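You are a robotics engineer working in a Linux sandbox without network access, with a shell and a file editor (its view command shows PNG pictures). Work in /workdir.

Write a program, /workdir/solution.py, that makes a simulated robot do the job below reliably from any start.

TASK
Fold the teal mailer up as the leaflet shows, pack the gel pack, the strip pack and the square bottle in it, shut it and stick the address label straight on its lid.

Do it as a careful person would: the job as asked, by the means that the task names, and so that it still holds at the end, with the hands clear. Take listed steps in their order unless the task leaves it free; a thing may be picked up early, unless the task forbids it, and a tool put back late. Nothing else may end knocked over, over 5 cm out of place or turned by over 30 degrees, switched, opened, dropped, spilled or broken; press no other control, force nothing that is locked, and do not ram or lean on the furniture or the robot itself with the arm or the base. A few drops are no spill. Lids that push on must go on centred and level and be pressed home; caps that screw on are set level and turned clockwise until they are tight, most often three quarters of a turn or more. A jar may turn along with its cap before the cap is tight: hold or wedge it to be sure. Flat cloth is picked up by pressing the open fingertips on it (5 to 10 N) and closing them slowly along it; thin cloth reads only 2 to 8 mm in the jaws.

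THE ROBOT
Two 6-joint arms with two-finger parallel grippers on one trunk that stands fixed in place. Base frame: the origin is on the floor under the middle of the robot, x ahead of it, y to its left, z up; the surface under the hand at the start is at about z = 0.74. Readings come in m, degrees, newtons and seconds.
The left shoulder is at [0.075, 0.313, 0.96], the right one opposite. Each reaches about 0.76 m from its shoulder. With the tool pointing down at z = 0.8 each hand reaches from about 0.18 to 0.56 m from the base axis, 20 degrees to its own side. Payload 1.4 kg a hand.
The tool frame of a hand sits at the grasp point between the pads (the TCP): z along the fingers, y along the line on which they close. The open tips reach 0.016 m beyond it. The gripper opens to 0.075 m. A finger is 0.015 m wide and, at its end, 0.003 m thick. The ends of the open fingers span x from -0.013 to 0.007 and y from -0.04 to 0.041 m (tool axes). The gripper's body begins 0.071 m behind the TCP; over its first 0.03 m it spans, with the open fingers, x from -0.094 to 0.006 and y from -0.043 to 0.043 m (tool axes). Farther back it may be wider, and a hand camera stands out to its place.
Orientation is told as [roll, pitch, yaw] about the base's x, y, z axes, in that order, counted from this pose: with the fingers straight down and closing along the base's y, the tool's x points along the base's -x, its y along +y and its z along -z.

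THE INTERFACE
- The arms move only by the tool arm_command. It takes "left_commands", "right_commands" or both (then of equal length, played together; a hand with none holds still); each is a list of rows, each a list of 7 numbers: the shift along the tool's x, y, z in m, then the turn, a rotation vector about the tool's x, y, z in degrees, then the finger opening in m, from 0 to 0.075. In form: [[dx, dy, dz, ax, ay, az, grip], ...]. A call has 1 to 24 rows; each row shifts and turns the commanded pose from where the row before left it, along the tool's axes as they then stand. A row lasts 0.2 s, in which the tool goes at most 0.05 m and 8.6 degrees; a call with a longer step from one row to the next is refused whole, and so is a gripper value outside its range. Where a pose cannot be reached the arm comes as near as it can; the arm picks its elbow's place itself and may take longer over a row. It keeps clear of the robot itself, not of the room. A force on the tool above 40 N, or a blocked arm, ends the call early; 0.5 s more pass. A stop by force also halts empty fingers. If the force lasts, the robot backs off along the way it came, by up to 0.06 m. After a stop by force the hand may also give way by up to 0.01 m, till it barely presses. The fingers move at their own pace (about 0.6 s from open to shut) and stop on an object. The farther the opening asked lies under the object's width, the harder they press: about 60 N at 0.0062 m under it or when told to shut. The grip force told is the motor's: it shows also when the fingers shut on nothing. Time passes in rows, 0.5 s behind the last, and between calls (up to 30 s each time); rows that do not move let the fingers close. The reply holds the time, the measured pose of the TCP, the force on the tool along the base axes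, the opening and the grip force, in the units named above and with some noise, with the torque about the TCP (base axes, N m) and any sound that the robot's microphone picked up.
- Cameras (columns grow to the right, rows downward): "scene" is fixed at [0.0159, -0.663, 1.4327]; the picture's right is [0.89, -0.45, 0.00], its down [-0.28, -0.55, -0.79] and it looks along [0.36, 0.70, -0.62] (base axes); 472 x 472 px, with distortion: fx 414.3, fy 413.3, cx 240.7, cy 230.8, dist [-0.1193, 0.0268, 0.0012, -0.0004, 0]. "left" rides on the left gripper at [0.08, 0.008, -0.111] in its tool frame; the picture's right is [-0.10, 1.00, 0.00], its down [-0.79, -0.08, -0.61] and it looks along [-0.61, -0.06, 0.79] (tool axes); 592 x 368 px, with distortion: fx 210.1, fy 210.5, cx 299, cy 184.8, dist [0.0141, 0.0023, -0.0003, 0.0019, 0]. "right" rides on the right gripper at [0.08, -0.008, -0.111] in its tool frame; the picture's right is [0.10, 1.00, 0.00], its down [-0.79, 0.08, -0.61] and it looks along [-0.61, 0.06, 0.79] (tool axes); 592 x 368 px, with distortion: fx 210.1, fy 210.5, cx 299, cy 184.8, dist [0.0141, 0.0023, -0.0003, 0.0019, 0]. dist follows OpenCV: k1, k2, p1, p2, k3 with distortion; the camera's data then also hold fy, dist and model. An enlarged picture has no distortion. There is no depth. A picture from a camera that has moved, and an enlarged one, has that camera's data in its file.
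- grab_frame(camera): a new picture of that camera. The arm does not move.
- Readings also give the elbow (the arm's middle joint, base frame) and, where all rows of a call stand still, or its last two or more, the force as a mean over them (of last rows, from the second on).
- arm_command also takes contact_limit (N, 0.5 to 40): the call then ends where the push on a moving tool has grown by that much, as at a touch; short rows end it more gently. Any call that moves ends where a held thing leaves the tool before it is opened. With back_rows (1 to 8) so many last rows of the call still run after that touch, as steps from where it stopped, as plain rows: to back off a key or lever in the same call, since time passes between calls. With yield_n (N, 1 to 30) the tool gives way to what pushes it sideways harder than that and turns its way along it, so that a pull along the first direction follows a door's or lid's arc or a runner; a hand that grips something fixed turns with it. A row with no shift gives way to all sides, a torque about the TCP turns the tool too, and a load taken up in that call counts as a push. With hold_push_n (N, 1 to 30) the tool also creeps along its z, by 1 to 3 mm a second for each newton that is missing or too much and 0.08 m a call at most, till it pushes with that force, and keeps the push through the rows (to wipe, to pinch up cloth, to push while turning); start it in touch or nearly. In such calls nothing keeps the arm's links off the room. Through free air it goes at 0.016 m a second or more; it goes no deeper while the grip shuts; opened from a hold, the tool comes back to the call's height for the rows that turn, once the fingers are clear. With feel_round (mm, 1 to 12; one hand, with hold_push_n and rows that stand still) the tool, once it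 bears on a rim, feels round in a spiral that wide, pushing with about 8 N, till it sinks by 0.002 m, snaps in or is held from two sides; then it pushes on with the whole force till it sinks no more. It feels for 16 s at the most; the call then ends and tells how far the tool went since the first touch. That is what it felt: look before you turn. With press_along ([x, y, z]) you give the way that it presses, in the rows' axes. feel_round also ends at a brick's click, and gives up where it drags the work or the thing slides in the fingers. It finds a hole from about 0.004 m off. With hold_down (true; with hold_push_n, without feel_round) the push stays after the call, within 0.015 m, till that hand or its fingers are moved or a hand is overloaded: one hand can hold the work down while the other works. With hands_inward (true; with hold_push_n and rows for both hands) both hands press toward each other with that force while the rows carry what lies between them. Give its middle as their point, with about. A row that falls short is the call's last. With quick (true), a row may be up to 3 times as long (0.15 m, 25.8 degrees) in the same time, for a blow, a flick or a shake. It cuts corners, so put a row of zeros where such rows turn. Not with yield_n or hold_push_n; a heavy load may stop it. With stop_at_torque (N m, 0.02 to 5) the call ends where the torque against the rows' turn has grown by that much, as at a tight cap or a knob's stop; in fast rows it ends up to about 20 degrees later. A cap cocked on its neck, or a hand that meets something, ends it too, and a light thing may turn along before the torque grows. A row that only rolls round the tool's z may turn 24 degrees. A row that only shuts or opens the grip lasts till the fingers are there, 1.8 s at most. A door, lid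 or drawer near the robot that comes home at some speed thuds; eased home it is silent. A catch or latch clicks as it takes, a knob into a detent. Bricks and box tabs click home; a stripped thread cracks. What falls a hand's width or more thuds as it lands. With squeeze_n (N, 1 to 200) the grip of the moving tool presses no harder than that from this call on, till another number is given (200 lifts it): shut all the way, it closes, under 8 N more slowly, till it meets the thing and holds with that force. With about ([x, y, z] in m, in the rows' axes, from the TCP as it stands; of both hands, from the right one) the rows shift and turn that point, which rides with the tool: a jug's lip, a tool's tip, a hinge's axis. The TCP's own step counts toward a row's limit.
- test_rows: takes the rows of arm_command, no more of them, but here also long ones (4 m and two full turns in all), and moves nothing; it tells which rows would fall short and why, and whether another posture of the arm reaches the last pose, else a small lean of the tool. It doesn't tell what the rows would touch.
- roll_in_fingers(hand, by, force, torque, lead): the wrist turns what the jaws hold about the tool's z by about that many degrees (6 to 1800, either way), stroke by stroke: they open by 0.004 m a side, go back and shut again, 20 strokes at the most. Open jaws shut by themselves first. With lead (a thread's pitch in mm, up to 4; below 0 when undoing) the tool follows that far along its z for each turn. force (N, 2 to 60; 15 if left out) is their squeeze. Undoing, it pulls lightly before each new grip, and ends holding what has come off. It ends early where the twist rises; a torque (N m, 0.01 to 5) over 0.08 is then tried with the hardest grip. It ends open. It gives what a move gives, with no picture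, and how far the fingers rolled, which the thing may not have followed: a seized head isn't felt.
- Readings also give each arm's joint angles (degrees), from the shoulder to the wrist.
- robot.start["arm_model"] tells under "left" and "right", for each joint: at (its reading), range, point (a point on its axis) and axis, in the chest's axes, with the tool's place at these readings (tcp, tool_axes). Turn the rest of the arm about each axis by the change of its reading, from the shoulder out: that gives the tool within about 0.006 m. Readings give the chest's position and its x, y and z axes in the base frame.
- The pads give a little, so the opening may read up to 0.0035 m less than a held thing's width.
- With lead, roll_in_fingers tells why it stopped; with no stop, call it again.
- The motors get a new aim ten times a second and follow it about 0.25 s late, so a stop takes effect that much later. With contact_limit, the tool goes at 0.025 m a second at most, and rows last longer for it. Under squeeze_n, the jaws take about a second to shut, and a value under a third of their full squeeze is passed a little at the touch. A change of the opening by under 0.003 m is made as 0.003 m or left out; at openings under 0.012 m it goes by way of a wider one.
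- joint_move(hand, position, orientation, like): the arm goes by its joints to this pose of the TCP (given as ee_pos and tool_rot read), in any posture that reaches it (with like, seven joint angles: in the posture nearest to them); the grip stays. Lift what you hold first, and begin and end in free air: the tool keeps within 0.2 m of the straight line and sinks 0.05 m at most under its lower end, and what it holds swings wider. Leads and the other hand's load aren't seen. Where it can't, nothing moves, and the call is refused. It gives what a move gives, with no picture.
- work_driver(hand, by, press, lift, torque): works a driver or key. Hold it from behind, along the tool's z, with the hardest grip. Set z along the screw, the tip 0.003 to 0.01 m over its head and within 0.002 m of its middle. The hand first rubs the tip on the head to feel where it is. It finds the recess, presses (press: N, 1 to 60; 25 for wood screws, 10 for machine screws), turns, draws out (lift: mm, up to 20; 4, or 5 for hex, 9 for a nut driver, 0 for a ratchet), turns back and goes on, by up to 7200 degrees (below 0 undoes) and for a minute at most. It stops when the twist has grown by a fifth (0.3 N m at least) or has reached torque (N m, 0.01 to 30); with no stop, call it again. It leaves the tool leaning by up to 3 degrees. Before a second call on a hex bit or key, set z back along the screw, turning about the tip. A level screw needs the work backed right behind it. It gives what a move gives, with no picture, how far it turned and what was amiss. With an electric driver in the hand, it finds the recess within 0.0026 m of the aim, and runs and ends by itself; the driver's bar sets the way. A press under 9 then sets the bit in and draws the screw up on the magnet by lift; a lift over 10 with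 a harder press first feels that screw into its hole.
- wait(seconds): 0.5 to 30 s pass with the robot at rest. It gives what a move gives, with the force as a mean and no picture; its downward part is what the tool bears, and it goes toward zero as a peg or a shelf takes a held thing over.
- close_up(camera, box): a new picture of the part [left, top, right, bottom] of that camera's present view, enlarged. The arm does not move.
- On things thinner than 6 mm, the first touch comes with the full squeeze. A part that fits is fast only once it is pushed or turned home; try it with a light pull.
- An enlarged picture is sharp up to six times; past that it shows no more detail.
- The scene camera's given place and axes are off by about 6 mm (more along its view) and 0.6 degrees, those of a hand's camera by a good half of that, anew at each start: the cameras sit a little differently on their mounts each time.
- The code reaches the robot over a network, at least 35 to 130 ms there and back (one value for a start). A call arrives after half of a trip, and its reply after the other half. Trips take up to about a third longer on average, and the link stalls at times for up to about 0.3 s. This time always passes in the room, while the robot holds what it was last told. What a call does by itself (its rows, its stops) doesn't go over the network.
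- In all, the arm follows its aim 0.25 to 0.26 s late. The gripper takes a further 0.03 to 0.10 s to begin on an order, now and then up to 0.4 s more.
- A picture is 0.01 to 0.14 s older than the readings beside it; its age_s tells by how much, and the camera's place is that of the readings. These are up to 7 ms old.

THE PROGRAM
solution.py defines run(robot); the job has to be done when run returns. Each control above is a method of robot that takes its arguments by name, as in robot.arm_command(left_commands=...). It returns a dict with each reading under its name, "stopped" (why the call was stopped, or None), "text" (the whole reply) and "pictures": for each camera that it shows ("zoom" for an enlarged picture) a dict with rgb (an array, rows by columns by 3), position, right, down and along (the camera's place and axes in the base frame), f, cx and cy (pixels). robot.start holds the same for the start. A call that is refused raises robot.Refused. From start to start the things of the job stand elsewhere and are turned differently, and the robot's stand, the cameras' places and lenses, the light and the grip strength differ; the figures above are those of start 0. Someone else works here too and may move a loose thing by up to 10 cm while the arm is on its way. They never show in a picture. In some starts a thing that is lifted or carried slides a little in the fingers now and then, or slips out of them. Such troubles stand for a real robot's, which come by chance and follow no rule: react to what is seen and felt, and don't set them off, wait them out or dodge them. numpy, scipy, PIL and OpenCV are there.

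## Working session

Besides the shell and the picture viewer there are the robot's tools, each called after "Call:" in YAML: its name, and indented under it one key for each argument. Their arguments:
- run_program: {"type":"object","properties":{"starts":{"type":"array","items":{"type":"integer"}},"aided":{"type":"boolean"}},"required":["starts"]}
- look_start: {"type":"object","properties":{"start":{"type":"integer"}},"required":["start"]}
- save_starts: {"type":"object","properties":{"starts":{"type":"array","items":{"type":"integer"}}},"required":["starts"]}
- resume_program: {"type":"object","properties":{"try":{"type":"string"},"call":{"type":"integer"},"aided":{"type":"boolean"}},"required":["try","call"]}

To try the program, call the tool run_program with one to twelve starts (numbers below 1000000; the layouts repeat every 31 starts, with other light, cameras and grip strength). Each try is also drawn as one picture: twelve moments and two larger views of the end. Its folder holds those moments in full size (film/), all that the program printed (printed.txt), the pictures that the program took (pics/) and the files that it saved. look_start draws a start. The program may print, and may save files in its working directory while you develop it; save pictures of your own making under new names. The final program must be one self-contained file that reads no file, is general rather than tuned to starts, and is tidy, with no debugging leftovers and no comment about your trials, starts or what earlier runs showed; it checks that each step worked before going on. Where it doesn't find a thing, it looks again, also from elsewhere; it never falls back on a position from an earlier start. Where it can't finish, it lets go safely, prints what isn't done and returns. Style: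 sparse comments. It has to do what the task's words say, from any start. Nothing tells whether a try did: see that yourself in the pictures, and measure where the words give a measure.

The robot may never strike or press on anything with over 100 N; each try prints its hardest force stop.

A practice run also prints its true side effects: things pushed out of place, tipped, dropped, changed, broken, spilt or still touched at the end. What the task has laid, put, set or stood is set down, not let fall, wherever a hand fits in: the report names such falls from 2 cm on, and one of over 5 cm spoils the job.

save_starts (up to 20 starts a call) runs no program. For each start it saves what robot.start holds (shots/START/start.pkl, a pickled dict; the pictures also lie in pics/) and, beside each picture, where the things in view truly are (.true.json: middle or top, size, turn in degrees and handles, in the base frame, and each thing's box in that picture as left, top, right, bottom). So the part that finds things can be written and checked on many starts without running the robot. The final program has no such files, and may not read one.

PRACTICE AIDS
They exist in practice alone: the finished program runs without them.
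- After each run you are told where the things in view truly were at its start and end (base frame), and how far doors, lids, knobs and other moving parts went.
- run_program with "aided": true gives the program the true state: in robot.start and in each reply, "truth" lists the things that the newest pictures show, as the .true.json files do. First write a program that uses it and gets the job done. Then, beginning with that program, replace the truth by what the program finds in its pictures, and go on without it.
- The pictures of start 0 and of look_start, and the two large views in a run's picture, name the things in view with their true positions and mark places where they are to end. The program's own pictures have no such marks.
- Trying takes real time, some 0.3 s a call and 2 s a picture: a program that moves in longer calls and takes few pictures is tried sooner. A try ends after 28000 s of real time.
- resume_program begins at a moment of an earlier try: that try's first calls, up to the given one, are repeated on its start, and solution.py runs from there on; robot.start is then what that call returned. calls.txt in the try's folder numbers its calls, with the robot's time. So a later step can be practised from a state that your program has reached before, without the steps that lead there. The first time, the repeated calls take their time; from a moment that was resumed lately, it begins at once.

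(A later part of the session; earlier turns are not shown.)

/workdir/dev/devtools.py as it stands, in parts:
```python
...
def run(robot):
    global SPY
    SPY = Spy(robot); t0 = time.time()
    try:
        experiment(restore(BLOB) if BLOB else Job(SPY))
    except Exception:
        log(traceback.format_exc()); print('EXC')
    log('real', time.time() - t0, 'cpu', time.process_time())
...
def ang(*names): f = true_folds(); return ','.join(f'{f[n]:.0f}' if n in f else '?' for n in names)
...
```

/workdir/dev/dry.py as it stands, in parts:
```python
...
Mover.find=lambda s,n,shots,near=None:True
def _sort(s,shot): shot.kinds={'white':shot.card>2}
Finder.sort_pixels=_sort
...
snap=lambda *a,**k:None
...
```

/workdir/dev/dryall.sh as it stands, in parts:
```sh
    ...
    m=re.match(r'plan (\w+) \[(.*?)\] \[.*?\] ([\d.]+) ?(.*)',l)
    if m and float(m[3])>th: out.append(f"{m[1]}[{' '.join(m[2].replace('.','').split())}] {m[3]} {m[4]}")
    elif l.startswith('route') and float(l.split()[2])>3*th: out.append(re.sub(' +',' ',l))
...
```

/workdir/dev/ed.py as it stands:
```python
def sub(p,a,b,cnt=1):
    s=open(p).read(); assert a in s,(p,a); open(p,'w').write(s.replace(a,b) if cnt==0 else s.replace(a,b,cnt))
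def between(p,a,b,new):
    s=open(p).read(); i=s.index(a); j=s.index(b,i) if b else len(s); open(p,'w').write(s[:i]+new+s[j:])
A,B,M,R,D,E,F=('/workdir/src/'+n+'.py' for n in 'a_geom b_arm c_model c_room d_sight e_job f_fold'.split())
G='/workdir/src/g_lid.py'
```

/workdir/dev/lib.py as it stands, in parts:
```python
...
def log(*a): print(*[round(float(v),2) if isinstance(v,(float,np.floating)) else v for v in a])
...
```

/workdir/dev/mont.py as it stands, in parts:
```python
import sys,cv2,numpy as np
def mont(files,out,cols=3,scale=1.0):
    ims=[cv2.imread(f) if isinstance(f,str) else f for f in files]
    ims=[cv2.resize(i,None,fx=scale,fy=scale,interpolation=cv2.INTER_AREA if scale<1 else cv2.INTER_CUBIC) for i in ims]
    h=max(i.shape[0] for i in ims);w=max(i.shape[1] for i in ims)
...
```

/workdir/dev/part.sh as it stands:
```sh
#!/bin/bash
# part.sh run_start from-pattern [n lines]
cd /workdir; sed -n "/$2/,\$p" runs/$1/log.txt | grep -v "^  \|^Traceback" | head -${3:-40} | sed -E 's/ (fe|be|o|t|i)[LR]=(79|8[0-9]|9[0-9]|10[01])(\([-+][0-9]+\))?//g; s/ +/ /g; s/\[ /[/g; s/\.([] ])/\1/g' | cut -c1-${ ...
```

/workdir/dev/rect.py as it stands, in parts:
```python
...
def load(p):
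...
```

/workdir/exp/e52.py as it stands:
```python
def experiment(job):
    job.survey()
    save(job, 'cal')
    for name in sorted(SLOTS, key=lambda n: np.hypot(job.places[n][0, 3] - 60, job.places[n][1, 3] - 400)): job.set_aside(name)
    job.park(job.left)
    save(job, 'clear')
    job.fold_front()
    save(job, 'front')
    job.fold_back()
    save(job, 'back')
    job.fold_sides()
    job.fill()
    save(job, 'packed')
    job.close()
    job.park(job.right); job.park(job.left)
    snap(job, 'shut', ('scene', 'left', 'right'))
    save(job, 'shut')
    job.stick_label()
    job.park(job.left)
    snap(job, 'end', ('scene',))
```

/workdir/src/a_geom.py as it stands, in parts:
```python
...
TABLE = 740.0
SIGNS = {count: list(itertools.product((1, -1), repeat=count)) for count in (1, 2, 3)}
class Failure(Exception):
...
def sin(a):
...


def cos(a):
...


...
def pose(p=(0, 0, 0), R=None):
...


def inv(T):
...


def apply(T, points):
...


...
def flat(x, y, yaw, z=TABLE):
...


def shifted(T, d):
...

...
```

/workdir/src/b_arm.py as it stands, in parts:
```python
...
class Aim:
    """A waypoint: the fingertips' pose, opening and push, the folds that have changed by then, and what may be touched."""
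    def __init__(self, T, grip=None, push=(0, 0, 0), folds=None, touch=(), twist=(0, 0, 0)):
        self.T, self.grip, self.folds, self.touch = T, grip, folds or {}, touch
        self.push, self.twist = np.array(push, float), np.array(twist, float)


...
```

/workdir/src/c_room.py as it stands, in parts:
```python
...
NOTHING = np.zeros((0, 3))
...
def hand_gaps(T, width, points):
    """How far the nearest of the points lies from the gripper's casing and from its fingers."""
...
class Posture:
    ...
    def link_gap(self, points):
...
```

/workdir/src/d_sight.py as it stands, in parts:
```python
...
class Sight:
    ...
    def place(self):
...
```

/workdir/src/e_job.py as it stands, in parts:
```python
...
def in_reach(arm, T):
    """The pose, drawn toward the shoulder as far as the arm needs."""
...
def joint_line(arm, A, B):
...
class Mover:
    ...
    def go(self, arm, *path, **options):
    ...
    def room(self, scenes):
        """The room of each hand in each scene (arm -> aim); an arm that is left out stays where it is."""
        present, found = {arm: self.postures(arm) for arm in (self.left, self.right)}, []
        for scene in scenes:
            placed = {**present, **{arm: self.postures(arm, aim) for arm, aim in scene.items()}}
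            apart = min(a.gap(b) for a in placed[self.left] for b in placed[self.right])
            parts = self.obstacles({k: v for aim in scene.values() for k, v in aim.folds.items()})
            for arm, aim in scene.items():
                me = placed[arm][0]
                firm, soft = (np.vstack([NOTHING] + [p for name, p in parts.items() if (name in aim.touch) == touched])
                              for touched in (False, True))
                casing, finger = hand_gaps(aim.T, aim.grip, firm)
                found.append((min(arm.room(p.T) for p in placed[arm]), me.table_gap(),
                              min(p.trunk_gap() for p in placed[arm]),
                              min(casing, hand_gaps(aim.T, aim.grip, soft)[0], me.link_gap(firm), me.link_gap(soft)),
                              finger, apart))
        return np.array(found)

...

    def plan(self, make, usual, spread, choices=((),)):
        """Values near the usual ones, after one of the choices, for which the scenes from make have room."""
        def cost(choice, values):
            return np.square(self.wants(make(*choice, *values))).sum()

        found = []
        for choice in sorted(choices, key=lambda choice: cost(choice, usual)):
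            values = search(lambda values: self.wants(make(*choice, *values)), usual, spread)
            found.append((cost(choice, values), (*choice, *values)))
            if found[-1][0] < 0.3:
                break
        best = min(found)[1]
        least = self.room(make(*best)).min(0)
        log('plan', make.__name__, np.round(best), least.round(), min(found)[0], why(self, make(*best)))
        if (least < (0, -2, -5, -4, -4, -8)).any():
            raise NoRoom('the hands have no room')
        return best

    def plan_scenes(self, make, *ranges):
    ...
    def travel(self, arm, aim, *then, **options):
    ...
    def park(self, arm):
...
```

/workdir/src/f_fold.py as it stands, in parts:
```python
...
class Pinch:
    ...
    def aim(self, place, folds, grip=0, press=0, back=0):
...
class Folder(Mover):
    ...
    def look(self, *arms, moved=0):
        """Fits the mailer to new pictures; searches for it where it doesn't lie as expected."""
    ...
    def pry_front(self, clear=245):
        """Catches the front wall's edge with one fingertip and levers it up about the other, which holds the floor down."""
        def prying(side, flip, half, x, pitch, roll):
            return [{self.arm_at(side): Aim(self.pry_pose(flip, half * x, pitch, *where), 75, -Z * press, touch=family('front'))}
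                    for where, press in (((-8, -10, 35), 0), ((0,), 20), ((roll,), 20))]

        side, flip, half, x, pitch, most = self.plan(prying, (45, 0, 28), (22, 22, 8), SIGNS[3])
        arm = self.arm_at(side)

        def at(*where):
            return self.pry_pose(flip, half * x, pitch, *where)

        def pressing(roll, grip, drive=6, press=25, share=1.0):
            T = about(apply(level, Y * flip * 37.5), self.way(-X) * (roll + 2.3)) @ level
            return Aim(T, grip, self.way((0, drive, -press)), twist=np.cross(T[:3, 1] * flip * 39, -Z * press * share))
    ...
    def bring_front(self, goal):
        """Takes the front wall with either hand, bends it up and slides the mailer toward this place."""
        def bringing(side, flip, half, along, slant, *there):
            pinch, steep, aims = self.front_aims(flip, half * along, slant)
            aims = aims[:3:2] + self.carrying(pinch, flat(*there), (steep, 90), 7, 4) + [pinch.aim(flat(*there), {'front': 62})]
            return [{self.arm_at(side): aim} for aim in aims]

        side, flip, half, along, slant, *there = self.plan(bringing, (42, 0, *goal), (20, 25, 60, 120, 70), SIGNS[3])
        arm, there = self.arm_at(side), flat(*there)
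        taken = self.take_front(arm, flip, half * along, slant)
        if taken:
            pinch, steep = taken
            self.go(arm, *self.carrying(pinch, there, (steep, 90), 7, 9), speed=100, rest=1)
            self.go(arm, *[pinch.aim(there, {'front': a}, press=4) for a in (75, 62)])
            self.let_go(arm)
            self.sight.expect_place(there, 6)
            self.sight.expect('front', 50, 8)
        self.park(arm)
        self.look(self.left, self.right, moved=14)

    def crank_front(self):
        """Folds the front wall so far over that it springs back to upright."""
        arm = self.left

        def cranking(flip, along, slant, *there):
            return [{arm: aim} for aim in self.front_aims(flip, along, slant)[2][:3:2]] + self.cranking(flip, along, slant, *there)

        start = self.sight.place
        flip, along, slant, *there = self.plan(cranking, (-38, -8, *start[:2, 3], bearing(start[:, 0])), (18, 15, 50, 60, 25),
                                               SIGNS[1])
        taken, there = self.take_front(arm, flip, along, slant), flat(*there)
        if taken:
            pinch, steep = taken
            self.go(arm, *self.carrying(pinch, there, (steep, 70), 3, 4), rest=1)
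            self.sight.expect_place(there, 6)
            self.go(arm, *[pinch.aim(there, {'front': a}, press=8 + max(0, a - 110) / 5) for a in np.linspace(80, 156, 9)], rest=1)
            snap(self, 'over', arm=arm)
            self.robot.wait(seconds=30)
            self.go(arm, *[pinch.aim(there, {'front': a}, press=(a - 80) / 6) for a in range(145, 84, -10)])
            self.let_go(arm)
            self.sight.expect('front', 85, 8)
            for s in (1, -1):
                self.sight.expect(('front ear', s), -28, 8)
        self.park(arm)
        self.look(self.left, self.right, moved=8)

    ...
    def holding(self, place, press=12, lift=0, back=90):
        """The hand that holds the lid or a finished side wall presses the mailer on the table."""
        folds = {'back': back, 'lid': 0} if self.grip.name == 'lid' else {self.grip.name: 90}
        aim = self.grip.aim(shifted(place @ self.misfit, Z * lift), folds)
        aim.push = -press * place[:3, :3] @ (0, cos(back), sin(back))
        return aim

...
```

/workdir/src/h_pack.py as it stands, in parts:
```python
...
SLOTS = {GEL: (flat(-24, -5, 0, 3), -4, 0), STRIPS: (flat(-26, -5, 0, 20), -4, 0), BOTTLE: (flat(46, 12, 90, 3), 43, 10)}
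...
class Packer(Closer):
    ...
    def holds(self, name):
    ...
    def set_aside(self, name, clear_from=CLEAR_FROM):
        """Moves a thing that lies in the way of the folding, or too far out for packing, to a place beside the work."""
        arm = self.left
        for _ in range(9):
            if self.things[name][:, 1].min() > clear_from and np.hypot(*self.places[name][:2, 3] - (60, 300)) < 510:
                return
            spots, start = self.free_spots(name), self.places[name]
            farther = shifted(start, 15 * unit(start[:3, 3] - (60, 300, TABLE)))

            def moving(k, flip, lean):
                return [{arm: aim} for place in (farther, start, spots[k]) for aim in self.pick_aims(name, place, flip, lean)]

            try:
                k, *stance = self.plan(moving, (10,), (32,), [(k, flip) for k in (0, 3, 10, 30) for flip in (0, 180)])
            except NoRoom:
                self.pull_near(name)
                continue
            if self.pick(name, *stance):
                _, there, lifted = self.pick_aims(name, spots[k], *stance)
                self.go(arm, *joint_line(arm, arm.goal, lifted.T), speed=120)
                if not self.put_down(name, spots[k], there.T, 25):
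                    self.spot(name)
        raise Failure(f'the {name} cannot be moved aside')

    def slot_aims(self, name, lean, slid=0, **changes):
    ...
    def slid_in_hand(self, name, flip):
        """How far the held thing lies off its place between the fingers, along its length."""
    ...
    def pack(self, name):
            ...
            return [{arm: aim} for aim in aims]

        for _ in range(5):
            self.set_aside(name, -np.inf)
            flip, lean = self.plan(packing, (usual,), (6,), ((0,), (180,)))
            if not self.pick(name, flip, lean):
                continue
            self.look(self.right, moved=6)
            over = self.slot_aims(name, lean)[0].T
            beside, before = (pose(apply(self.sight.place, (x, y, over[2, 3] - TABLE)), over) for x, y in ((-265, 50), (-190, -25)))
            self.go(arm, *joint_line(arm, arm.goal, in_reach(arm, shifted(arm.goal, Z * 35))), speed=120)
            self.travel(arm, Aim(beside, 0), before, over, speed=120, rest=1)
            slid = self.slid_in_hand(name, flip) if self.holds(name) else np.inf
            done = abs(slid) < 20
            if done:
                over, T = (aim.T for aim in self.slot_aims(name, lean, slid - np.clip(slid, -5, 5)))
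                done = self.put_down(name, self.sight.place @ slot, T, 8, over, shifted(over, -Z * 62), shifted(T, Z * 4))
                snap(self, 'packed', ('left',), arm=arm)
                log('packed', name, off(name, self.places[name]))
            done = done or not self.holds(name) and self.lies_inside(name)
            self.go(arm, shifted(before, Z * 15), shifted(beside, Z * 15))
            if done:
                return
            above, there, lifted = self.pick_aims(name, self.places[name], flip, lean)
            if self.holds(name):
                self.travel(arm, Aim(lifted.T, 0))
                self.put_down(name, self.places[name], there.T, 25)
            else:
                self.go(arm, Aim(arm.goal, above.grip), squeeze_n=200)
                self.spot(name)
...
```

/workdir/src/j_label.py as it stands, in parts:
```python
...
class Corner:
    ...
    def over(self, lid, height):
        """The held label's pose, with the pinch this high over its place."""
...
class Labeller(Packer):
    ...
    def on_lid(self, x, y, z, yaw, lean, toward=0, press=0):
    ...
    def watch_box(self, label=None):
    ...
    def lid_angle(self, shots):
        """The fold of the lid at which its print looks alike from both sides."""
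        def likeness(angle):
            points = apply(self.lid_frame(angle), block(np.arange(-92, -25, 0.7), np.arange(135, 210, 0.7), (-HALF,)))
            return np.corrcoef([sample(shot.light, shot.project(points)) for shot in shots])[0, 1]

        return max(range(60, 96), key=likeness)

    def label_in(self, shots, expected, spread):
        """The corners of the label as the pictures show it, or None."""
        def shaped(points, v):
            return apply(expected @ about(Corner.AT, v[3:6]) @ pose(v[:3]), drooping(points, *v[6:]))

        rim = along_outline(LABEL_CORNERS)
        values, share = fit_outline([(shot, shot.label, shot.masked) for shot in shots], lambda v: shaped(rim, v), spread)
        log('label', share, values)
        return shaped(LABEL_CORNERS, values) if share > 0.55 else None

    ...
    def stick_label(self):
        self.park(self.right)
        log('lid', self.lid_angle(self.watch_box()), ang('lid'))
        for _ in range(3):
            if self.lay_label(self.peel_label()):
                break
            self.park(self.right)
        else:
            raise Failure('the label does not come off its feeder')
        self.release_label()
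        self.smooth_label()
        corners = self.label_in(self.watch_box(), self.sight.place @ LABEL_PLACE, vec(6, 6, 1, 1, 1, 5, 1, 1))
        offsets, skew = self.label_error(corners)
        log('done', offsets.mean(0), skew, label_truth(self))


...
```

```bash
cd /workdir; cat > /tmp/v.py <<'EOF'
exec(open('/workdir/dev/lib.py').read())
for s in (0,20,29,6,12):
    f=sorted(glob.glob(f'/workdir/runs/090_start{s}/shots_*_watch.pkl'))[0]
    print(s); import subprocess
    print(subprocess.run(f"grep -E '\\] (packed|in hand|down (gel|strip|square))' /workdir/runs/090_start{s}/log.txt | tail -12 | grep -v ' l at \\[ *-[2-9][0-9][0-9]' | sed -E 's/ (fe|be|o|t|i|w)[LR]=[0-9]+//g; s/ +/ /g' | cut -c1-150 | grep -E 'off|in hand|^.{{6}}packed \\[' | sed 's/|.*//'",shell=True,capture_output=True,text=True).stdout)
EOF
python3 /tmp/v.py; rm -f pics/m.png; python3 dev/mont.py pics/m.png 3 0.75 $(for s in 0 20 6; do ls runs/090_start$s/s*_packed.jpg | tail -1; ls runs/090_start$s/s*_ajar.jpg | tail -1;  ls runs/090_start$s/s*_down90.jpg | tail -1; done)
```

```text
0
[431] in hand [0. 0. 0.] [-0. 2.4 -0. ]
[436] packed [0.394, -0.008, 0.741] -50.0 t0 lid=3 front=89 back=90 
[436] packed gel pack at [365.5 27.9 3. ] off [3.5 5.9] 0.6
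[450] in hand [2.6 0. 0. ] [-0. 4.6 0. ]
[455] packed [0.394, -0.008, 0.741] -50.0 t0 lid=3 front=89 back=90 
[455] packed strip pack at [382.6 12.8 20. ] off [7.6 2.8] 0.3
[469] in hand [0. 0. 0.] [0. 0. 0.]
[474] packed [0.394, -0.008, 0.741] -49.0 t0 front=89 lid=3 back=90 
[474] packed square bottle at [442.8 -30.6 3. ] off [12.8 5.4] 0.3

20
[343] in hand [0.8 0. 0. ] [ 0. -1.6 0. ]
[348] packed [0.379, 0.013, 0.741] -51.0 t0 front=90 back=89 
[348] packed gel pack at [368.8 30.9 3. ] off [6.8 0.9] 0.4
[370] in hand [-2. 0. 0.] [-0. -4. -0.]
[375] packed [0.379, 0.013, 0.741] -51.0 t0 front=90 back=89 
[375] packed strip pack at [367.6 32.4 20. ] off [8.6 0.4] -0.6
[391] in hand [1. 0. 0.] [0. 0.4 0. ]
[396] packed [0.38, 0.014, 0.741] -50.0 t0 front=90 wR=-1 back=89 
[396] packed square bottle at [426.5 -12.4 3. ] off [11.5 0.6] 0.5

29
[433] in hand [-1.6 0. -0. ] [-0. 2. 0.]
[438] packed [0.429, -0.037, 0.741] -58.0 t0 lid=-1 front=90 wL=-1 back=89 
[438] packed gel pack at [414. -8. 3.] off [ 2. 10.] 1.7
[452] in hand [0. 0. 0.] [-0. -8.2 -0. ]
[457] packed [0.429, -0.037, 0.741] -58.0 t0 lid=-1 wL=-1 front=90 back=89 
[457] packed strip pack at [412.9 -6.2 20. ] off [2.9 8.8] 0.8
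[471] in hand [1.4 0. 0. ] [-0. -2.8 0. ]
[476] packed [0.429, -0.037, 0.741] -58.0 t0 front=90 lid=-1 back=89 
[476] packed square bottle at [467.1 -56.5 3. ] off [ 8.1 13.5] 2.8

6
[349] in hand [-1. 0. 0.] [0. 4.6 0. ]
[354] packed [0.427, -0.019, 0.741] -56.0 t0 lid=1 front=89 back=89 
[354] packed gel pack at [412.2 -0.8 3. ] off [0.2 2.2] -0.3
[367] in hand [ 1.6 -0. 0. ] [-0. 4. 0.]
[372] packed [0.427, -0.019, 0.741] -56.0 t0 lid=1 front=89 back=89 
[372] packed strip pack at [411.5 -0.5 20. ] off [ 0.5 -0.5] -0.4
[385] in hand [-1.4 0. 0. ] [-0. 1.4 -0. ]
[390] packed [0.429, -0.018, 0.741] -55.0 t0 front=89 lid=1 back=89 
[390] packed square bottle at [466.3 -49.9 3. ] off [ 3.3 -0.9] 0.6

12
[459] in hand [0. 0. 0.] [ 0. -7. 0.]
[464] packed [0.43, -0.027, 0.741] -57.0 t0 front=89 back=89 
[464] packed gel pack at [413.4 -9.1 3. ] off [ 0.4 -0.1] -0.3
[477] in hand [ 2. -0. 0.] [-0. 4. 0.]
[482] packed [0.43, -0.027, 0.741] -57.0 t0 front=89 back=89 
[482] packed strip pack at [412.4 -7.4 20. ] off [-1.6 4.6] 0.7
[496] in hand [2. 0. 0.] [-0. -1. -0.]
[501] packed [0.431, -0.027, 0.741] -56.0 t0 front=89 back=89 
[501] packed square bottle at [466.6 -57.7 3. ] off [1.6 2.3] 0.8
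```

View /workdir/pics/m.png

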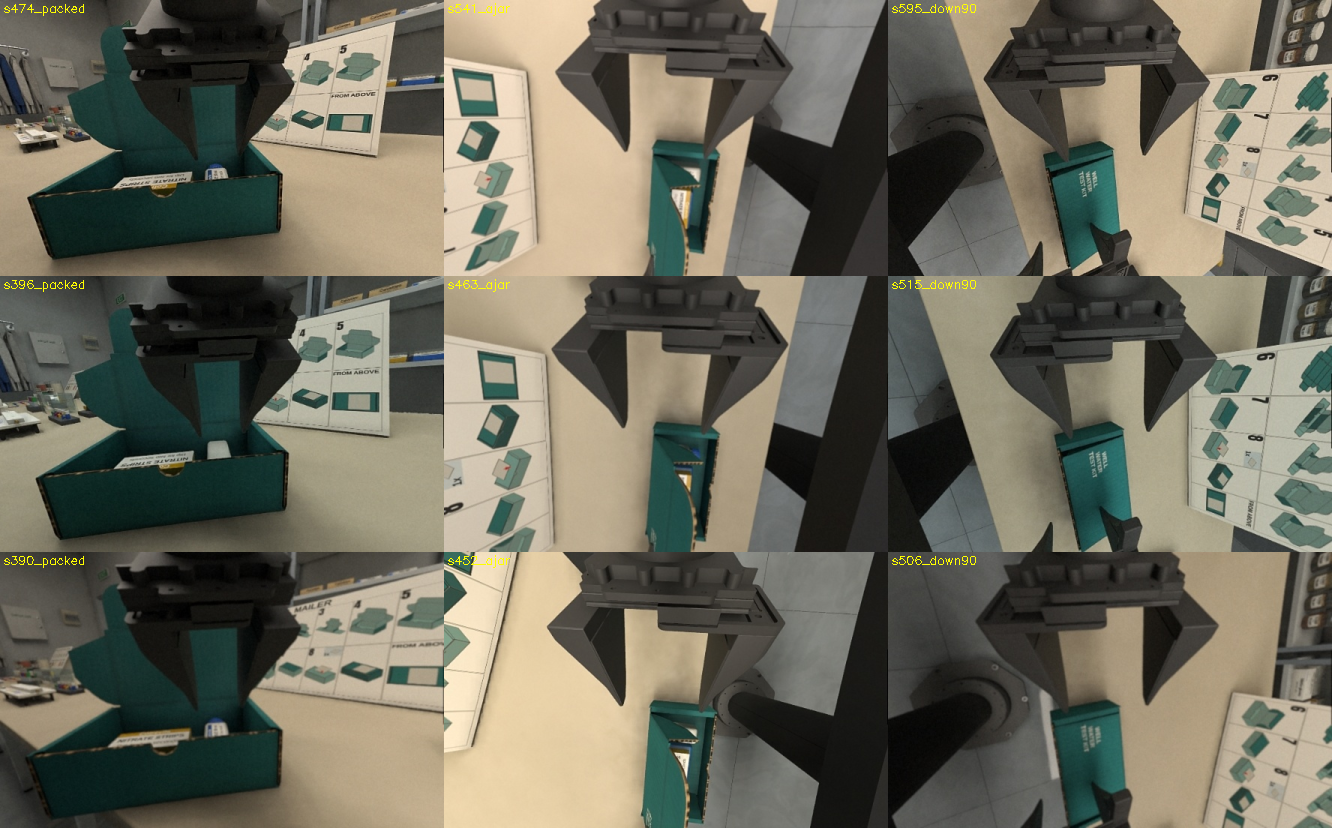

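```bash
cd /workdir; cat > /tmp/v.py <<'EOF'
exec(open('/workdir/dev/lib.py').read())
for s,box in ((0,(380,-5,-89)),(20,(378,-8,-88)),(6,(396,-3,-89)),(29,None),(12,None)):
    f=sorted(glob.glob(f'/workdir/runs/090_start{s}/shots_*_watch.pkl'))[0]
    t=pickle.load(open(f,'rb'))['truth']; m=t['teal mailer']; B=inv(flat(*box) if box else flat(m['centre'][0]*1000,m['centre'][1]*1000,m['yaw']))
    print(s,[(n[:3],apply(B,np.array(t[n]['centre'])*1000),t[n]['yaw'],t[n]['tilt']) for n in SLOTS])
EOF
python3 /tmp/v.py; ls runs/090_start20 | grep -v "^s[0-9]\|^shots\|^state"; W=170 dev/part.sh 090_start0 "SAVED tray" 16 | grep -v plan;  W=170 dev/part.sh 090_start0 "plan filling" 6
```

```text
0 [('gel', array([-39.2, -11.3,  11. ]), 88.0, 0), ('str', array([-22.2,  -9.6,  28. ]), 88.0, 0), ('squ', array([47. , -2.8, 18. ]), -1.0, 0)]
20 [('gel', array([-20.1,  -3.3,  11. ]), 91.0, 0), ('str', array([-23.1,  -3.2,  28. ]), 91.0, 0), ('squ', array([45.3,  6.4, 18. ]), -180.0, 90)]
6 [('gel', array([-25.2,  -9.6,  11. ]), 89.0, 0), ('str', array([-29.2,  -8.5,  28. ]), -91.0, 0), ('squ', array([46. ,  2.2, 18. ]), -2.0, 0)]
29 [('gel', array([-27.5,  -5.4,  11. ]), -100.0, 0), ('str', array([-30.3,  -6.8,  28. ]), -100.0, 0), ('squ', array([44.4,  7. , 18. ]), -10.0, 0)]
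12 [('gel', array([-23.3,  -6.9,  11. ]), 86.0, 0), ('str', array([-26.2,  -8.3,  28. ]), 85.0, 0), ('squ', array([48.3,  8.9, 18. ]), 174.0, 0)]
calls.txt
film
film.png
log.txt
pics
printed.txt
solution.py
[402] SAVED tray
[404] find gel pack 1.0 at [525.7 410.2 0 ] off [-0.3 7.2] -0.0
[407] picked gel pack 47.9 l at [-211.8 364.6 2.8] goal [-211 365.4 6.1] F [0.1 0 -0.9] w 47.9
[410] look 0.64 [0 0] err [3.5 9.9 -0 ] 0.6 front=89(+1) back=89(+1) lid=4(-0)
[411] ! arm_command stopped in row 1 (left hand): the held thing left the tool; the comman []
[419] find gel pack 0.64 at [518.7 397.4 0 ] off [-2.3 -1.6] 10.0
[421] find gel pack 1.0 at [525.4 406.2 0 ] off [4.4 7.2] 0.6
[424] picked gel pack 47.9 l at [-208.2 363.4 3.8] goal [-207.8 362.5 6.1] F [-0.2 -0.1 -0.6] w 47.9
[427] look 0.64 [0 0] err [3.4 10.1 -0 ] 0.6 front=89(+1) back=89(+1) lid=4(-0)
[431] in hand [0 0 0] [-0 2.4 -0 ]
[433] down gel pack l at [-23.6 -6.8 23.3] goal [-24.4 -5 9 ] F [-0.6 0.4 -8.7] w 47.9
[436] packed [0.394, -0.008, 0.741] -50.0 t0 lid=3 wL=1 front=89 back=90 | l at [-20.8 -4.2 89.7] goal [-18.4 -5 93.8] F [0.7 0.4 4 ] w 55.8
[436] packed gel pack at [365.5 27.9 3 ] off [3.5 5.9] 0.6
[390] plan filling [385 10 -50] [27 30 106 6 2 50] 0.69 2l.casing:iR=6 3r.finger:wR=2
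[395] look 0.4 [0 0] err [7.6 11.2 -0 ] 0.8 front=89(+1) back=89(+1) lid=4(-0)
[402] look 0.71 [0 0] err [3.5 9.7 -0 ] 0.5 front=89(+1) back=89(+1) lid=4(-0)
[402] SAVED tray
[402] plan packing [0 -2] [6 50 130 12 6 50] 0.0 
[404] find gel pack 1.0 at [525.7 410.2 0 ] off [-0.3 7.2] -0.0
```

```bash
cd /workdir; for s in 6 12 29; do W=150 dev/part.sh 090_start$s "\] down81" 6 | sed -E 's/back=9. |front=8. //g; s/\| r at/@/; s/goal .*F/F/'; done; W=230 dev/part.sh 090_start20 "SAVED hover" 22 | grep -v "plan\|box 0"| sed -E 's/back=9. |front=8. //g; s/\| r at/@/; s/goal .*F/F/'; grep -h "heard" runs/090_start{0,20,6}/log.txt | cut -c1-150; tail -5 runs/090_start20/printed.txt | cut -c1-400
```

```text
[502] down81 [0.393, -0.004, 0.741] -90.0 t0 flap=97 lid=82 wR=103 @ [23.4 -45.1 68.4] F [-0.3 -2.2 -2.9]
[504] down90 [0.392, -0.004, 0.741] -90.0 t0 flap=88 lid=91 wR=103 @ [23.6 -46.1 57.8] F [-0.8 -1.9 -5.3] 
[506] down90 [0.392, -0.004, 0.741] -90.0 t0 flap=88 lid=91 wR=103 @ [24 -46.2 57.7] F [0 -2.4 -5.2] w 74.
[510] free [0.391, -0.005, 0.741] -90.0 t0 lid=91 flap=88 wR=103 @ [21 -54.4 118 ] F [0.7 -1.1 4.8] w 74.8
[517] shut [0.391, -0.005, 0.741] -90.0 t0 wR=103 wL=103 | 
[517] SAVED shut
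[630] down81 [0.39, -0.002, 0.741] -97.0 t0 flap=96 lid=83 wR=103 @ [21.9 -43.6 65.9] F [-0.2 -2.4 -2.7] 
[632] down90 [0.39, -0.002, 0.741] -97.0 t0 lid=91 flap=88 wR=103 @ [21.8 -44.3 57.4] F [-0.8 -2.2 -5.3] w
[634] down90 [0.39, -0.002, 0.741] -97.0 t0 lid=91 flap=88 wR=103 @ [22.3 -44.4 57 ] F [0.1 -2.8 -5.3] w 7
[638] free [0.389, -0.003, 0.741] -97.0 t0 lid=91 flap=88 wR=103 wL=103 @ [20 -51.9 117.8] F [0.8 -1.4 4.9] w 74.
[645] shut [0.389, -0.003, 0.741] -97.0 t0 wR=103 | 
[645] SAVED shut
[591] down81 [0.388, -0.015, 0.741] -96.0 t0 flap=97 lid=81 wR=103 @ [24.4 -45.9 69 ] F [-0.8 -1.8 -4.5] 
[593] down90 [0.387, -0.015, 0.741] -96.0 t0 flap=88 lid=91 wR=103 @ [24.3 -47.5 58.4] F [-0.8 -1.7 -5.7] 
[595] down90 [0.387, -0.015, 0.741] -96.0 t0 flap=88 lid=91 wR=103 @ [24.8 -47.8 58.1] F [-0.1 -2.2 -5.6] 
[599] free [0.381, -0.018, 0.741] -99.0 t0 lid=91 flap=88 wR=103 @ [22.8 -54.2 120.8] F [0.2 -0.6 2.9] w 
[604] shut [0.381, -0.018, 0.741] -99.0 t0 wR=103 | 
[604] SAVED shut
[554] SAVED hover
[556] touch [0.377, -0.011, 0.741] -89.0 t0 lid=82 wR=103 flap=96 wL=103 @ [38.4 -8.4 132.5] F [-0.4 1.1 -0.7] w 0.2
[556] TRUE label [0.393, -0.021, 0.842] -80.0 t42 [0.801, 0.882] lid [0.378, -0.011, 0.805] None 82.4 box [0.377, -0.011, 0.741] -89.0
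[559] laid [0.381, -0.008, 0.741] -88.0 t0 wR=103 lid=84 flap=95 wL=103 @ [56.2 -21.8 77.5] F [-0.8 1.4 -1.9] w 0.2
[559] TRUE label [0.385, -0.031, 0.814] -86.0 t5 [0.801, 0.827] lid [0.381, -0.008, 0.804] None 84.1 box [0.381, -0.008, 0.741] -88.0
[563] open [0.377, -0.011, 0.741] -85.0 t0 lid=91 wR=103 flap=88 wL=103 @ [61.2 -26.4 69.8] F [0.5 -1.5 0.3] w 12.2
[565] out [0.377, -0.011, 0.741] -85.0 t0 lid=91 flap=88 wR=103 wL=103 @ [79.2 -50.7 87.8] F [0.8 -1.6 0.4] w 12.2
[565] TRUE label [0.382, -0.035, 0.8] -83.0 t3 [0.797, 0.803] lid [0.378, -0.011, 0.797] None 91.4 box [0.377, -0.011, 0.741] -85.0
[575] wiped [0.378, -0.012, 0.741] -86.0 t0 wL=103 wR=103 lid=92 @ [41.1 34.9 61.4] F [4.6 0.6 -2.2] w 0.0
[575] TRUE label [0.382, -0.037, 0.799] -83.0 t3 [0.797, 0.802] lid [0.378, -0.012, 0.797] None 91.5 box [0.378, -0.012, 0.741] -86.0
[580] wiped [0.377, -0.012, 0.741] -86.0 t0 wL=103 wR=103 lid=91 flap=88 @ [50 -29.1 57.9] F [2.9 -0.5 -1 ] w 0.0
[580] TRUE label [0.382, -0.037, 0.799] -83.0 t3 [0.797, 0.801] lid [0.378, -0.012, 0.797] None 91.4 box [0.377, -0.012, 0.741] -86.0
[587] label 1.0 [6 3.4 0 2 -0.7 2.5 -0.1 -0.2]
[587] done [4.5 2.2 1 ] 2.48 TRUE label [0.382, -0.037, 0.799] -83.0 t3 [0.797, 0.801] lid [0.378, -0.012, 0.797] None 91.4 box [0.377, -0.012, 0.741] -86.0
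[589] end [0.377, -0.012, 0.741] -86.0 t0 wR=103 wL=103 | 
[589] real 1973.02 cpu 75.32
[301]    ! arm_command  ['heard: click, click']
[383]    ! arm_command  ['heard: click, click']
[231]    ! arm_command  ['heard: click, click']
[313]    ! arm_command  ['heard: click, click']
[236]    ! arm_command  ['heard: click, click']
[319]    ! arm_command  ['heard: click, click']
```

```bash
cd /workdir; for s in 0 20 6 12 29; do grep "plan combing" runs/090_start$s/log.txt | tail -1 | cut -c1-150; done; rm -f pics/m.png; python3 - <<'EOF'
import cv2,glob,numpy as np
ims=[]
for s in (0,20,6):
    for t in ('down81','down90'):
        f=sorted(glob.glob(f'/workdir/runs/090_start{s}/s*_{t}.jpg'))[-1]; im=cv2.imread(f)[170:,150:420]; ims.append(cv2.resize(im,None,fx=2,fy=2,interpolation=cv2.INTER_CUBIC))
cv2.imwrite('/workdir/pics/m.png',np.vstack([np.hstack(ims[0::2]),np.hstack(ims[1::2])]))
EOF
```

```text
[541] plan combing [ 1. 22. 19.] [ 6. 88. 84. 50.  7. 37.] 0.0 
[463] plan combing [ 1. 22. 19.] [ 6. 88. 83. 50.  7. 41.] 0.0 
[452] plan combing [ 1. 21. 21.] [ 6. 87. 93. 45.  7. 40.] 0.0 
[577] plan combing [ 1. 21. 19.] [ 4. 88. 93. 50.  7.  6.] 0.57 2r.arms=6
[543] plan combing [ 1. 23. 21.] [ 6. 87. 93. 50.  7. 44.] 0.0 
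```

View /workdir/pics/m.png

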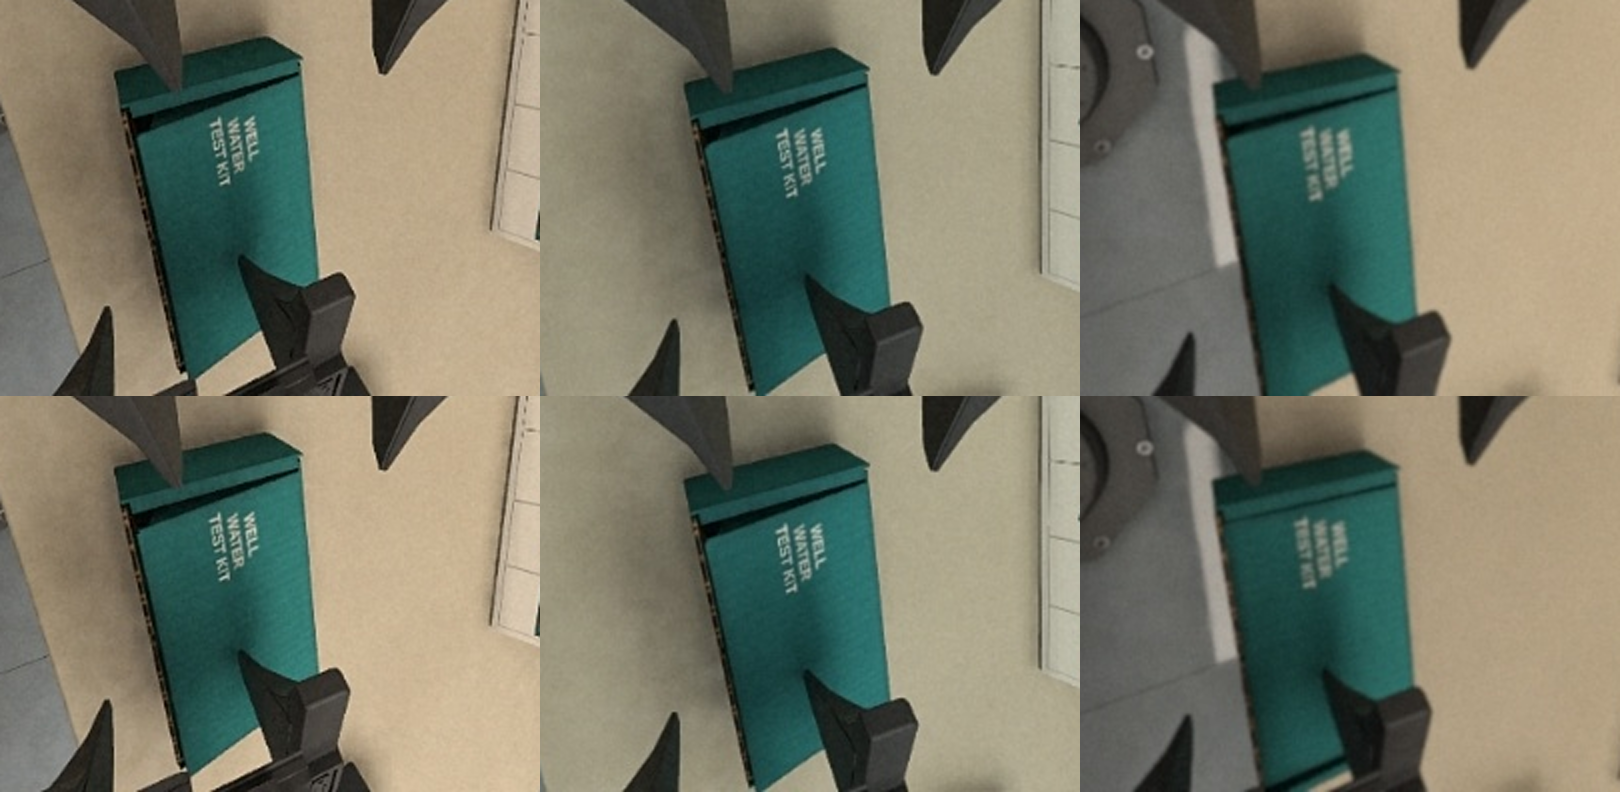

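```bash
cd /workdir; cat > /tmp/e.py <<'EOF'
exec(open('/workdir/dev/ed.py').read())
T='/workdir/src/d_things.py'; H='/workdir/src/h_pack.py'; J='/workdir/src/j_label.py'
between(H,'''            over = self.slot_aims(name, lean)[0].T
''','''            done = abs(slid) < 20''','''            over = self.slot_aims(name, lean)[0].T
            way = [pose(apply(self.sight.place, (x, y, over[2, 3] - TABLE)), over)
                   for x, y in ((-265, 50), (-190, -28), (slot[0, 3], -28))]
            self.go(arm, *joint_line(arm, arm.goal, in_reach(arm, shifted(arm.goal, Z * 35))), speed=120)
            self.travel(arm, Aim(way[0], 0), *way[1:], over, speed=120, rest=1)
            self.look(self.right, moved=8)
            slid = self.slid_in_hand(name, flip) if self.holds(name) else np.inf
''')
sub(H,'''            self.go(arm, shifted(before, Z * 15), shifted(beside, Z * 15))
''','''            self.go(arm, *[shifted(T, Z * 15) for T in way[::-1]])
''')
sub(J,'return max(range(60, 96), key=likeness)','return max(range(60, 100), key=likeness)')
sub(J,'''    def label_in(self''','''    def press_lid(self, x, most):
        """Presses on the lid near its front edge, rocking a little, till it is down."""
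        arm = self.right

        def pressing(yaw, lean, toward):
            return [{arm: self.on_lid(x, -34, z, yaw, lean, toward, press)} for z, press in ((115, 0), (85, 0), (59.5, 5))]

        above, near, down = (scene[arm] for scene in self.plan_scenes(pressing, (90, 12, 180), (60, 12, 60)))
        self.travel(arm, above, near)
        self.go(arm, down, speed=30, rest=2)
        for press in np.linspace(7, most, 3):
            if arm.at[2, 3] > TABLE + 62:
                self.go(arm, *[Aim(shifted(down.T, self.way(d)), 0, -Z * press * share) for d, share in (
                    (X * 9, 0.5), (X * -9, 1), (Y * 9, 0.5), (Y * -6, 1), (Y * 0, 1))], speed=40, rest=3)
                snap(self, 'repress', ('left',), arm=arm)
        self.go(arm, down, rest=10)
        self.go(arm, near, above, speed=60)
        self.park(arm)

    def make_sure_shut(self):
        self.park(self.right)
        for x, most in ((0, 12), (-45, 15), (45, 18), (0, 22), (None, None)):
            angle = self.lid_angle(self.watch_box())
            log('lid', angle, ang('lid'))
            if angle > 90:
                return
            if x is None or angle < 68:
                raise Failure('the lid does not go down')
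            self.park(self.left)
            self.press_lid(x, most)

    def label_in(self''')
sub(J,'''        self.park(self.right)
        log('lid', self.lid_angle(self.watch_box()), ang('lid'))
''','''        self.make_sure_shut()
''')
EOF
python3 /tmp/e.py; sed -i 's/^Labeller.lid_angle=.*/_la=[85,95]\nLabeller.lid_angle=lambda s,shots:_la.pop(0)/' dev/dry.py; dev/dryall.sh exp/e52.py 4.5 2>&1 | cut -c1-330
```

```text
0 rolling[38 375 25 -97] 5.72 0r.casing:wR=1 0r.finger:wR=-2 1r.casing:wR=1 1r.finger:wR=-2|!! AttributeError: 'Shot' object has no attribute 'masked' 
1 rolling[38 385 10 -105] 5.72 0r.casing:wR=1 0r.finger:wR=-2 1r.casing:wR=1 1r.finger:wR=-2|!! AttributeError: 'Shot' object has no attribute 'masked' 
2 rolling[33 399 41 -80] 7.34 1r.casing:wR=-3 1r.finger:wR=-7  hands have no room
3 rolling[33 430 118 -75] 7.53 1r.casing:wR=-3 1r.finger:wR=-7  hands have no room
4 rolling[38 375 25 -97] 5.72 0r.casing:wR=1 0r.finger:wR=-2 1r.casing:wR=1 1r.finger:wR=-2|!! AttributeError: 'Shot' object has no attribute 'masked' 
5 moving[0 0 42] 228.74 1l.reach[-28.  87.  14.  78.  42.  89.]=-45 2l.reach[-28.  83.  14.  82.  42.  89.]=-48 4l.reach[-28.  87.  14.  78.  42.  89.]=-30 5l.reach[-28.  83.  14.  82.  42.  89.]=-33|rolling[38 375 25 -97] 5.72 0r.casing:wR=1 0r.finger:wR=-2 1r.casing:wR=1 1r.finger:wR=-2|!! AttributeError: 'Shot' object has no 
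6 rolling[33 477 91 -79] 7.41 1r.casing:wR=-3 1r.finger:wR=-7  hands have no room
7 rolling[38 375 25 -97] 5.72 0r.casing:wR=1 0r.finger:wR=-2 1r.casing:wR=1 1r.finger:wR=-2|!! AttributeError: 'Shot' object has no attribute 'masked' 
8 rolling[38 375 25 -97] 5.72 0r.casing:wR=1 0r.finger:wR=-2 1r.casing:wR=1 1r.finger:wR=-2|!! AttributeError: 'Shot' object has no attribute 'masked' 
9 rolling[38 385 10 -105] 5.72 0r.casing:wR=1 0r.finger:wR=-2 1r.casing:wR=1 1r.finger:wR=-2|!! AttributeError: 'Shot' object has no attribute 'masked' 
10 rolling[33 404 23 -75] 7.37 1r.casing:wR=-3 1r.finger:wR=-7  hands have no room
11 rolling[33 433 105 -77] 7.42 1r.casing:wR=-3 1r.finger:wR=-7  hands have no room
12 moving[0 180 35] 3282.73 1l.reach[-13.  87.  14.  78.  35.  88.]=-172 2l.reach[-13.  84.  14.  81.  35.  88.]=-175 4l.reach[-13.  87.  14.  78.  35.  88.]=-157 5l.reach[-13.  84.  14.  82.  35.  88.]=-160|moving[0 180 33] 1541.48 1l.reach[-12.  87.  14.  79.  33.  88.]=-117 2l.reach[-12.  83.  14.  82.  33.  88.]=-121 4l.reac
13 rolling[33 433 105 -77] 7.42 1r.casing:wR=-3 1r.finger:wR=-7  hands have no room
14 moving[0 180 42] 32.61 1l.reach[-14.  89.  14.  40.  21.  25.]=-17 2l.reach[-14.  85.  14.  44.  21.  25.]=-19|rolling[38 430 17 -102] 5.72 0r.casing:wR=1 0r.finger:wR=-2 1r.casing:wR=1 1r.finger:wR=-2|!! AttributeError: 'Shot' object has no attribute 'masked' 
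15 moving[0 180 42] 171.73 1l.reach[  6.  88.  14.  63. -40. -66.]=-38 2l.reach[  6.  84.  14.  67. -40. -66.]=-41 4l.reach[  6.  88.  14.  63. -40. -67.]=-24 5l.reach[  6.  84.  14.  67. -40. -67.]=-27|rolling[33 477 91 -79] 7.41 1r.casing:wR=-3 1r.finger:wR=-7  hands have no room
16 moving[0 180 42] 222.8 1l.reach[  4.  88.  14.  58. -38. -59.]=-44 2l.reach[  4.  84.  14.  62. -38. -59.]=-47 4l.reach[  4.  88.  14.  58. -38. -59.]=-29 5l.reach[  4.  84.  14.  62. -38. -59.]=-32|rolling[33 403 20 -75] 7.34 1r.casing:wR=-3 1r.finger:wR=-7  hands have no room
17 rolling[38 375 25 -97] 5.72 0r.casing:wR=1 0r.finger:wR=-2 1r.casing:wR=1 1r.finger:wR=-2|!! AttributeError: 'Shot' object has no attribute 'masked' 
18 moving[0 180 14] 83.45 1l.reach[-8. 85. 14. 81. 14. 89.]=-25 2l.reach[-8. 81. 14. 85. 14. 89.]=-30 4l.reach[-8. 85. 14. 81. 14. 89.]=-10 5l.reach[-8. 81. 14. 85. 14. 89.]=-15|rolling[38 375 25 -97] 5.72 0r.casing:wR=1 0r.finger:wR=-2 1r.casing:wR=1 1r.finger:wR=-2|!! AttributeError: 'Shot' object has no attribute 'masked' 
19 rolling[38 385 10 -105] 5.72 0r.casing:wR=1 0r.finger:wR=-2 1r.casing:wR=1 1r.finger:wR=-2|!! AttributeError: 'Shot' object has no attribute 'masked' 
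20 rolling[38 375 25 -97] 5.72 0r.casing:wR=1 0r.finger:wR=-2 1r.casing:wR=1 1r.finger:wR=-2|!! AttributeError: 'Shot' object has no attribute 'masked' 
21 rolling[38 375 25 -97] 5.72 0r.casing:wR=1 0r.finger:wR=-2 1r.casing:wR=1 1r.finger:wR=-2|!! AttributeError: 'Shot' object has no attribute 'masked' 
22 rolling[38 375 25 -97] 5.72 0r.casing:wR=1 0r.finger:wR=-2 1r.casing:wR=1 1r.finger:wR=-2|!! AttributeError: 'Shot' object has no attribute 'masked' 
23 moving[3 0 28] 388.72 1l.reach[-1. 86. 14. 80. 28. 88.]=-58 2l.reach[-1. 82. 14. 83. 28. 88.]=-62 4l.reach[-1. 86. 14. 80. 28. 89.]=-43 5l.reach[-1. 82. 14. 84. 28. 89.]=-47|moving[3 0 27] 5.55 2l.reach[-1. 81. 14. 84. 27. 88.]=-8|rolling[38 375 25 -97] 5.72 0r.casing:wR=1 0r.finger:wR=-2 1r.casing:wR=1 1r.finger:wR=-2|!! Att
24 rolling[38 375 25 -97] 5.72 0r.casing:wR=1 0r.finger:wR=-2 1r.casing:wR=1 1r.finger:wR=-2  hands have no room
25 rolling[38 385 10 -105] 5.72 0r.casing:wR=1 0r.finger:wR=-2 1r.casing:wR=1 1r.finger:wR=-2|!! AttributeError: 'Shot' object has no attribute 'masked' 
26 rolling[38 385 10 -105] 5.72 0r.casing:wR=1 0r.finger:wR=-2 1r.casing:wR=1 1r.finger:wR=-2|!! AttributeError: 'Shot' object has no attribute 'masked' 
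27 rolling[38 375 25 -97] 5.72 0r.casing:wR=1 0r.finger:wR=-2 1r.casing:wR=1 1r.finger:wR=-2|!! AttributeError: 'Shot' object has no attribute 'masked' 
28 rolling[33 477 91 -79] 7.41 1r.casing:wR=-3 1r.finger:wR=-7  hands have no room
29 rolling[33 477 169 -82] 8.94 1r.casing:wR=-4 1r.finger:wR=-7  hands have no room
30 moving[0 180 42] 1366.84 1l.reach[  3.  88.  14.  63. -40. -67.]=-111 2l.reach[  3.  84.  14.  67. -40. -67.]=-113 4l.reach[  4.  88.  14.  63. -40. -67.]=-96 5l.reach[  4.  84.  14.  67. -40. -67.]=-99|moving[0 180 42] 365.7 1l.reach[  4.  88.  14.  64. -40. -68.]=-57 2l.reach[  4.  84.  14.  68. -40. -68.]=-60 4l.reach[  4.
```

```bash
cd /workdir; cat > /tmp/e.py <<'EOF'
exec(open('/workdir/dev/ed.py').read())
T='/workdir/src/d_things.py'; H='/workdir/src/h_pack.py'; J='/workdir/src/j_label.py'
sub(B,'''        self.T, self.grip, self.folds, self.touch = T, grip, folds or {}, touch
''','''        self.T, self.grip, self.folds, self.touch, self.holds_on = T, grip, folds or {}, touch, False
''')
sub(E,'''                casing, finger = hand_gaps(aim.T, aim.grip, firm)
''','''                casing, finger = hand_gaps(aim.T, aim.grip, NOTHING if aim.holds_on else firm)
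                casing = min(casing, hand_gaps(aim.T, aim.grip, NOTHING if aim.holds_on else soft)[0])
''')
sub(E,'min(casing, hand_gaps(aim.T, aim.grip, soft)[0], me.link_gap(firm), me.link_gap(soft)),\n                              finger, apart))','min(casing, me.link_gap(firm), me.link_gap(soft)), finger, apart))')
sub(F,'''        aim.push = -press * place[:3, :3] @ (0, cos(back), sin(back))
''','''        aim.push, aim.holds_on = -press * place[:3, :3] @ (0, cos(back), sin(back)), True
''')
sub(E,'def plan(self, make, usual, spread, choices=((),)):','def plan(self, make, usual, spread, choices=((),), brush=12):')
sub(E,'(0, -2, -5, -4, -4, -8)','(0, -2, -5, -brush, -brush, -8)')
sub(F,'(45, 0, 28), (22, 22, 8), SIGNS[3])','(45, 0, 28), (22, 22, 8), SIGNS[3])')
sub(F,'(20, 25, 60, 120, 70), SIGNS[3])','(20, 25, 60, 120, 70), SIGNS[3], 4)')
sub(F,'''(18, 15, 50, 60, 25),
                                               SIGNS[1])''','''(18, 15, 50, 60, 25),
                                               SIGNS[1], 4)''')
sub(H,'for k in (0, 3, 10, 30) for flip in (0, 180)])','for k in (0, 3, 10, 30) for flip in (0, 180)], 4)')
EOF
python3 /tmp/e.py; sed -i "s/def _sort(s,shot): shot.kinds={'white':shot.card>2}/def _sort(s,shot): shot.kinds={'white':shot.card>2}; shot.masked=shot.card*0/" dev/dry.py; sed -i 's/out.append(f"{m\[1\]}\[/m[1]=="moving" and float(m[3])>20 or out.append(f"{m[1]}[/' dev/dryall.sh; dev/dryall.sh exp/e52.py 3.5 2>&1 | cut -c1-230
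```

```text
0  783 cpu 18.5
1  722 cpu 21.0
2 rolling[33 399 41 -80] 7.23 1r.casing:wR=-3 1r.finger:wR=-7 785 cpu 17.9
3 rolling[33 430 118 -75] 7.31 1r.casing:wR=-3 1r.finger:wR=-7 772 cpu 22.5
4  782 cpu 36.8
5  816 cpu 26.0
6 rolling[33 478 98 -79] 7.32 1r.casing:wR=-3 1r.finger:wR=-7 794 cpu 20.7
7  779 cpu 35.4
8  836 cpu 59.1
9  785 cpu 18.0
10 rolling[33 404 23 -75] 7.23 1r.casing:wR=-3 1r.finger:wR=-7 765 cpu 16.5
11 rolling[33 433 105 -77] 7.31 1r.casing:wR=-3 1r.finger:wR=-7 776 cpu 16.1
12 moving[0 180 29] 15.82 1l.reach[-12.  86.  14.  80.  29.  88.]=-9 2l.reach[-12.  81.  14.  84.  29.  88.]=-13|rolling[33 478 98 -79] 7.32 1r.casing:wR=-3 1r.finger:wR=-7 826 cpu 51.4
13 rolling[33 433 105 -77] 7.31 1r.casing:wR=-3 1r.finger:wR=-7 769 cpu 17.9
14  792 cpu 31.4
15 rolling[33 478 98 -79] 7.32 1r.casing:wR=-3 1r.finger:wR=-7 784 cpu 27.6
16 rolling[33 403 20 -75] 7.23 1r.casing:wR=-3 1r.finger:wR=-7 804 cpu 25.6
17  804 cpu 35.3
18  812 cpu 23.8
19  780 cpu 15.7
20  805 cpu 33.2
21  798 cpu 35.2
22  786 cpu 16.9
23 moving[3 0 27] 5.55 2l.reach[-1. 81. 14. 84. 27. 88.]=-8 797 cpu 35.6
24   hands have no room
25  783 cpu 17.5
26  776 cpu 16.0
27  834 cpu 35.1
28 rolling[33 478 98 -79] 7.32 1r.casing:wR=-3 1r.finger:wR=-7 788 cpu 19.9
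29 rolling[33 478 164 -82] 8.68 1r.casing:wR=-4 1r.finger:wR=-7 811 cpu 42.3
30 moving[0 180 42] 3.6 1l.casing:strip pack=6 2l.reach[  5.  82.  15.  68. -40. -69.]=-5 4l.casing:strip pack=6|rolling[33 476 152 -79] 7.21 1r.casing:wR=-3 1r.finger:wR=-7 768 cpu 68.5
```

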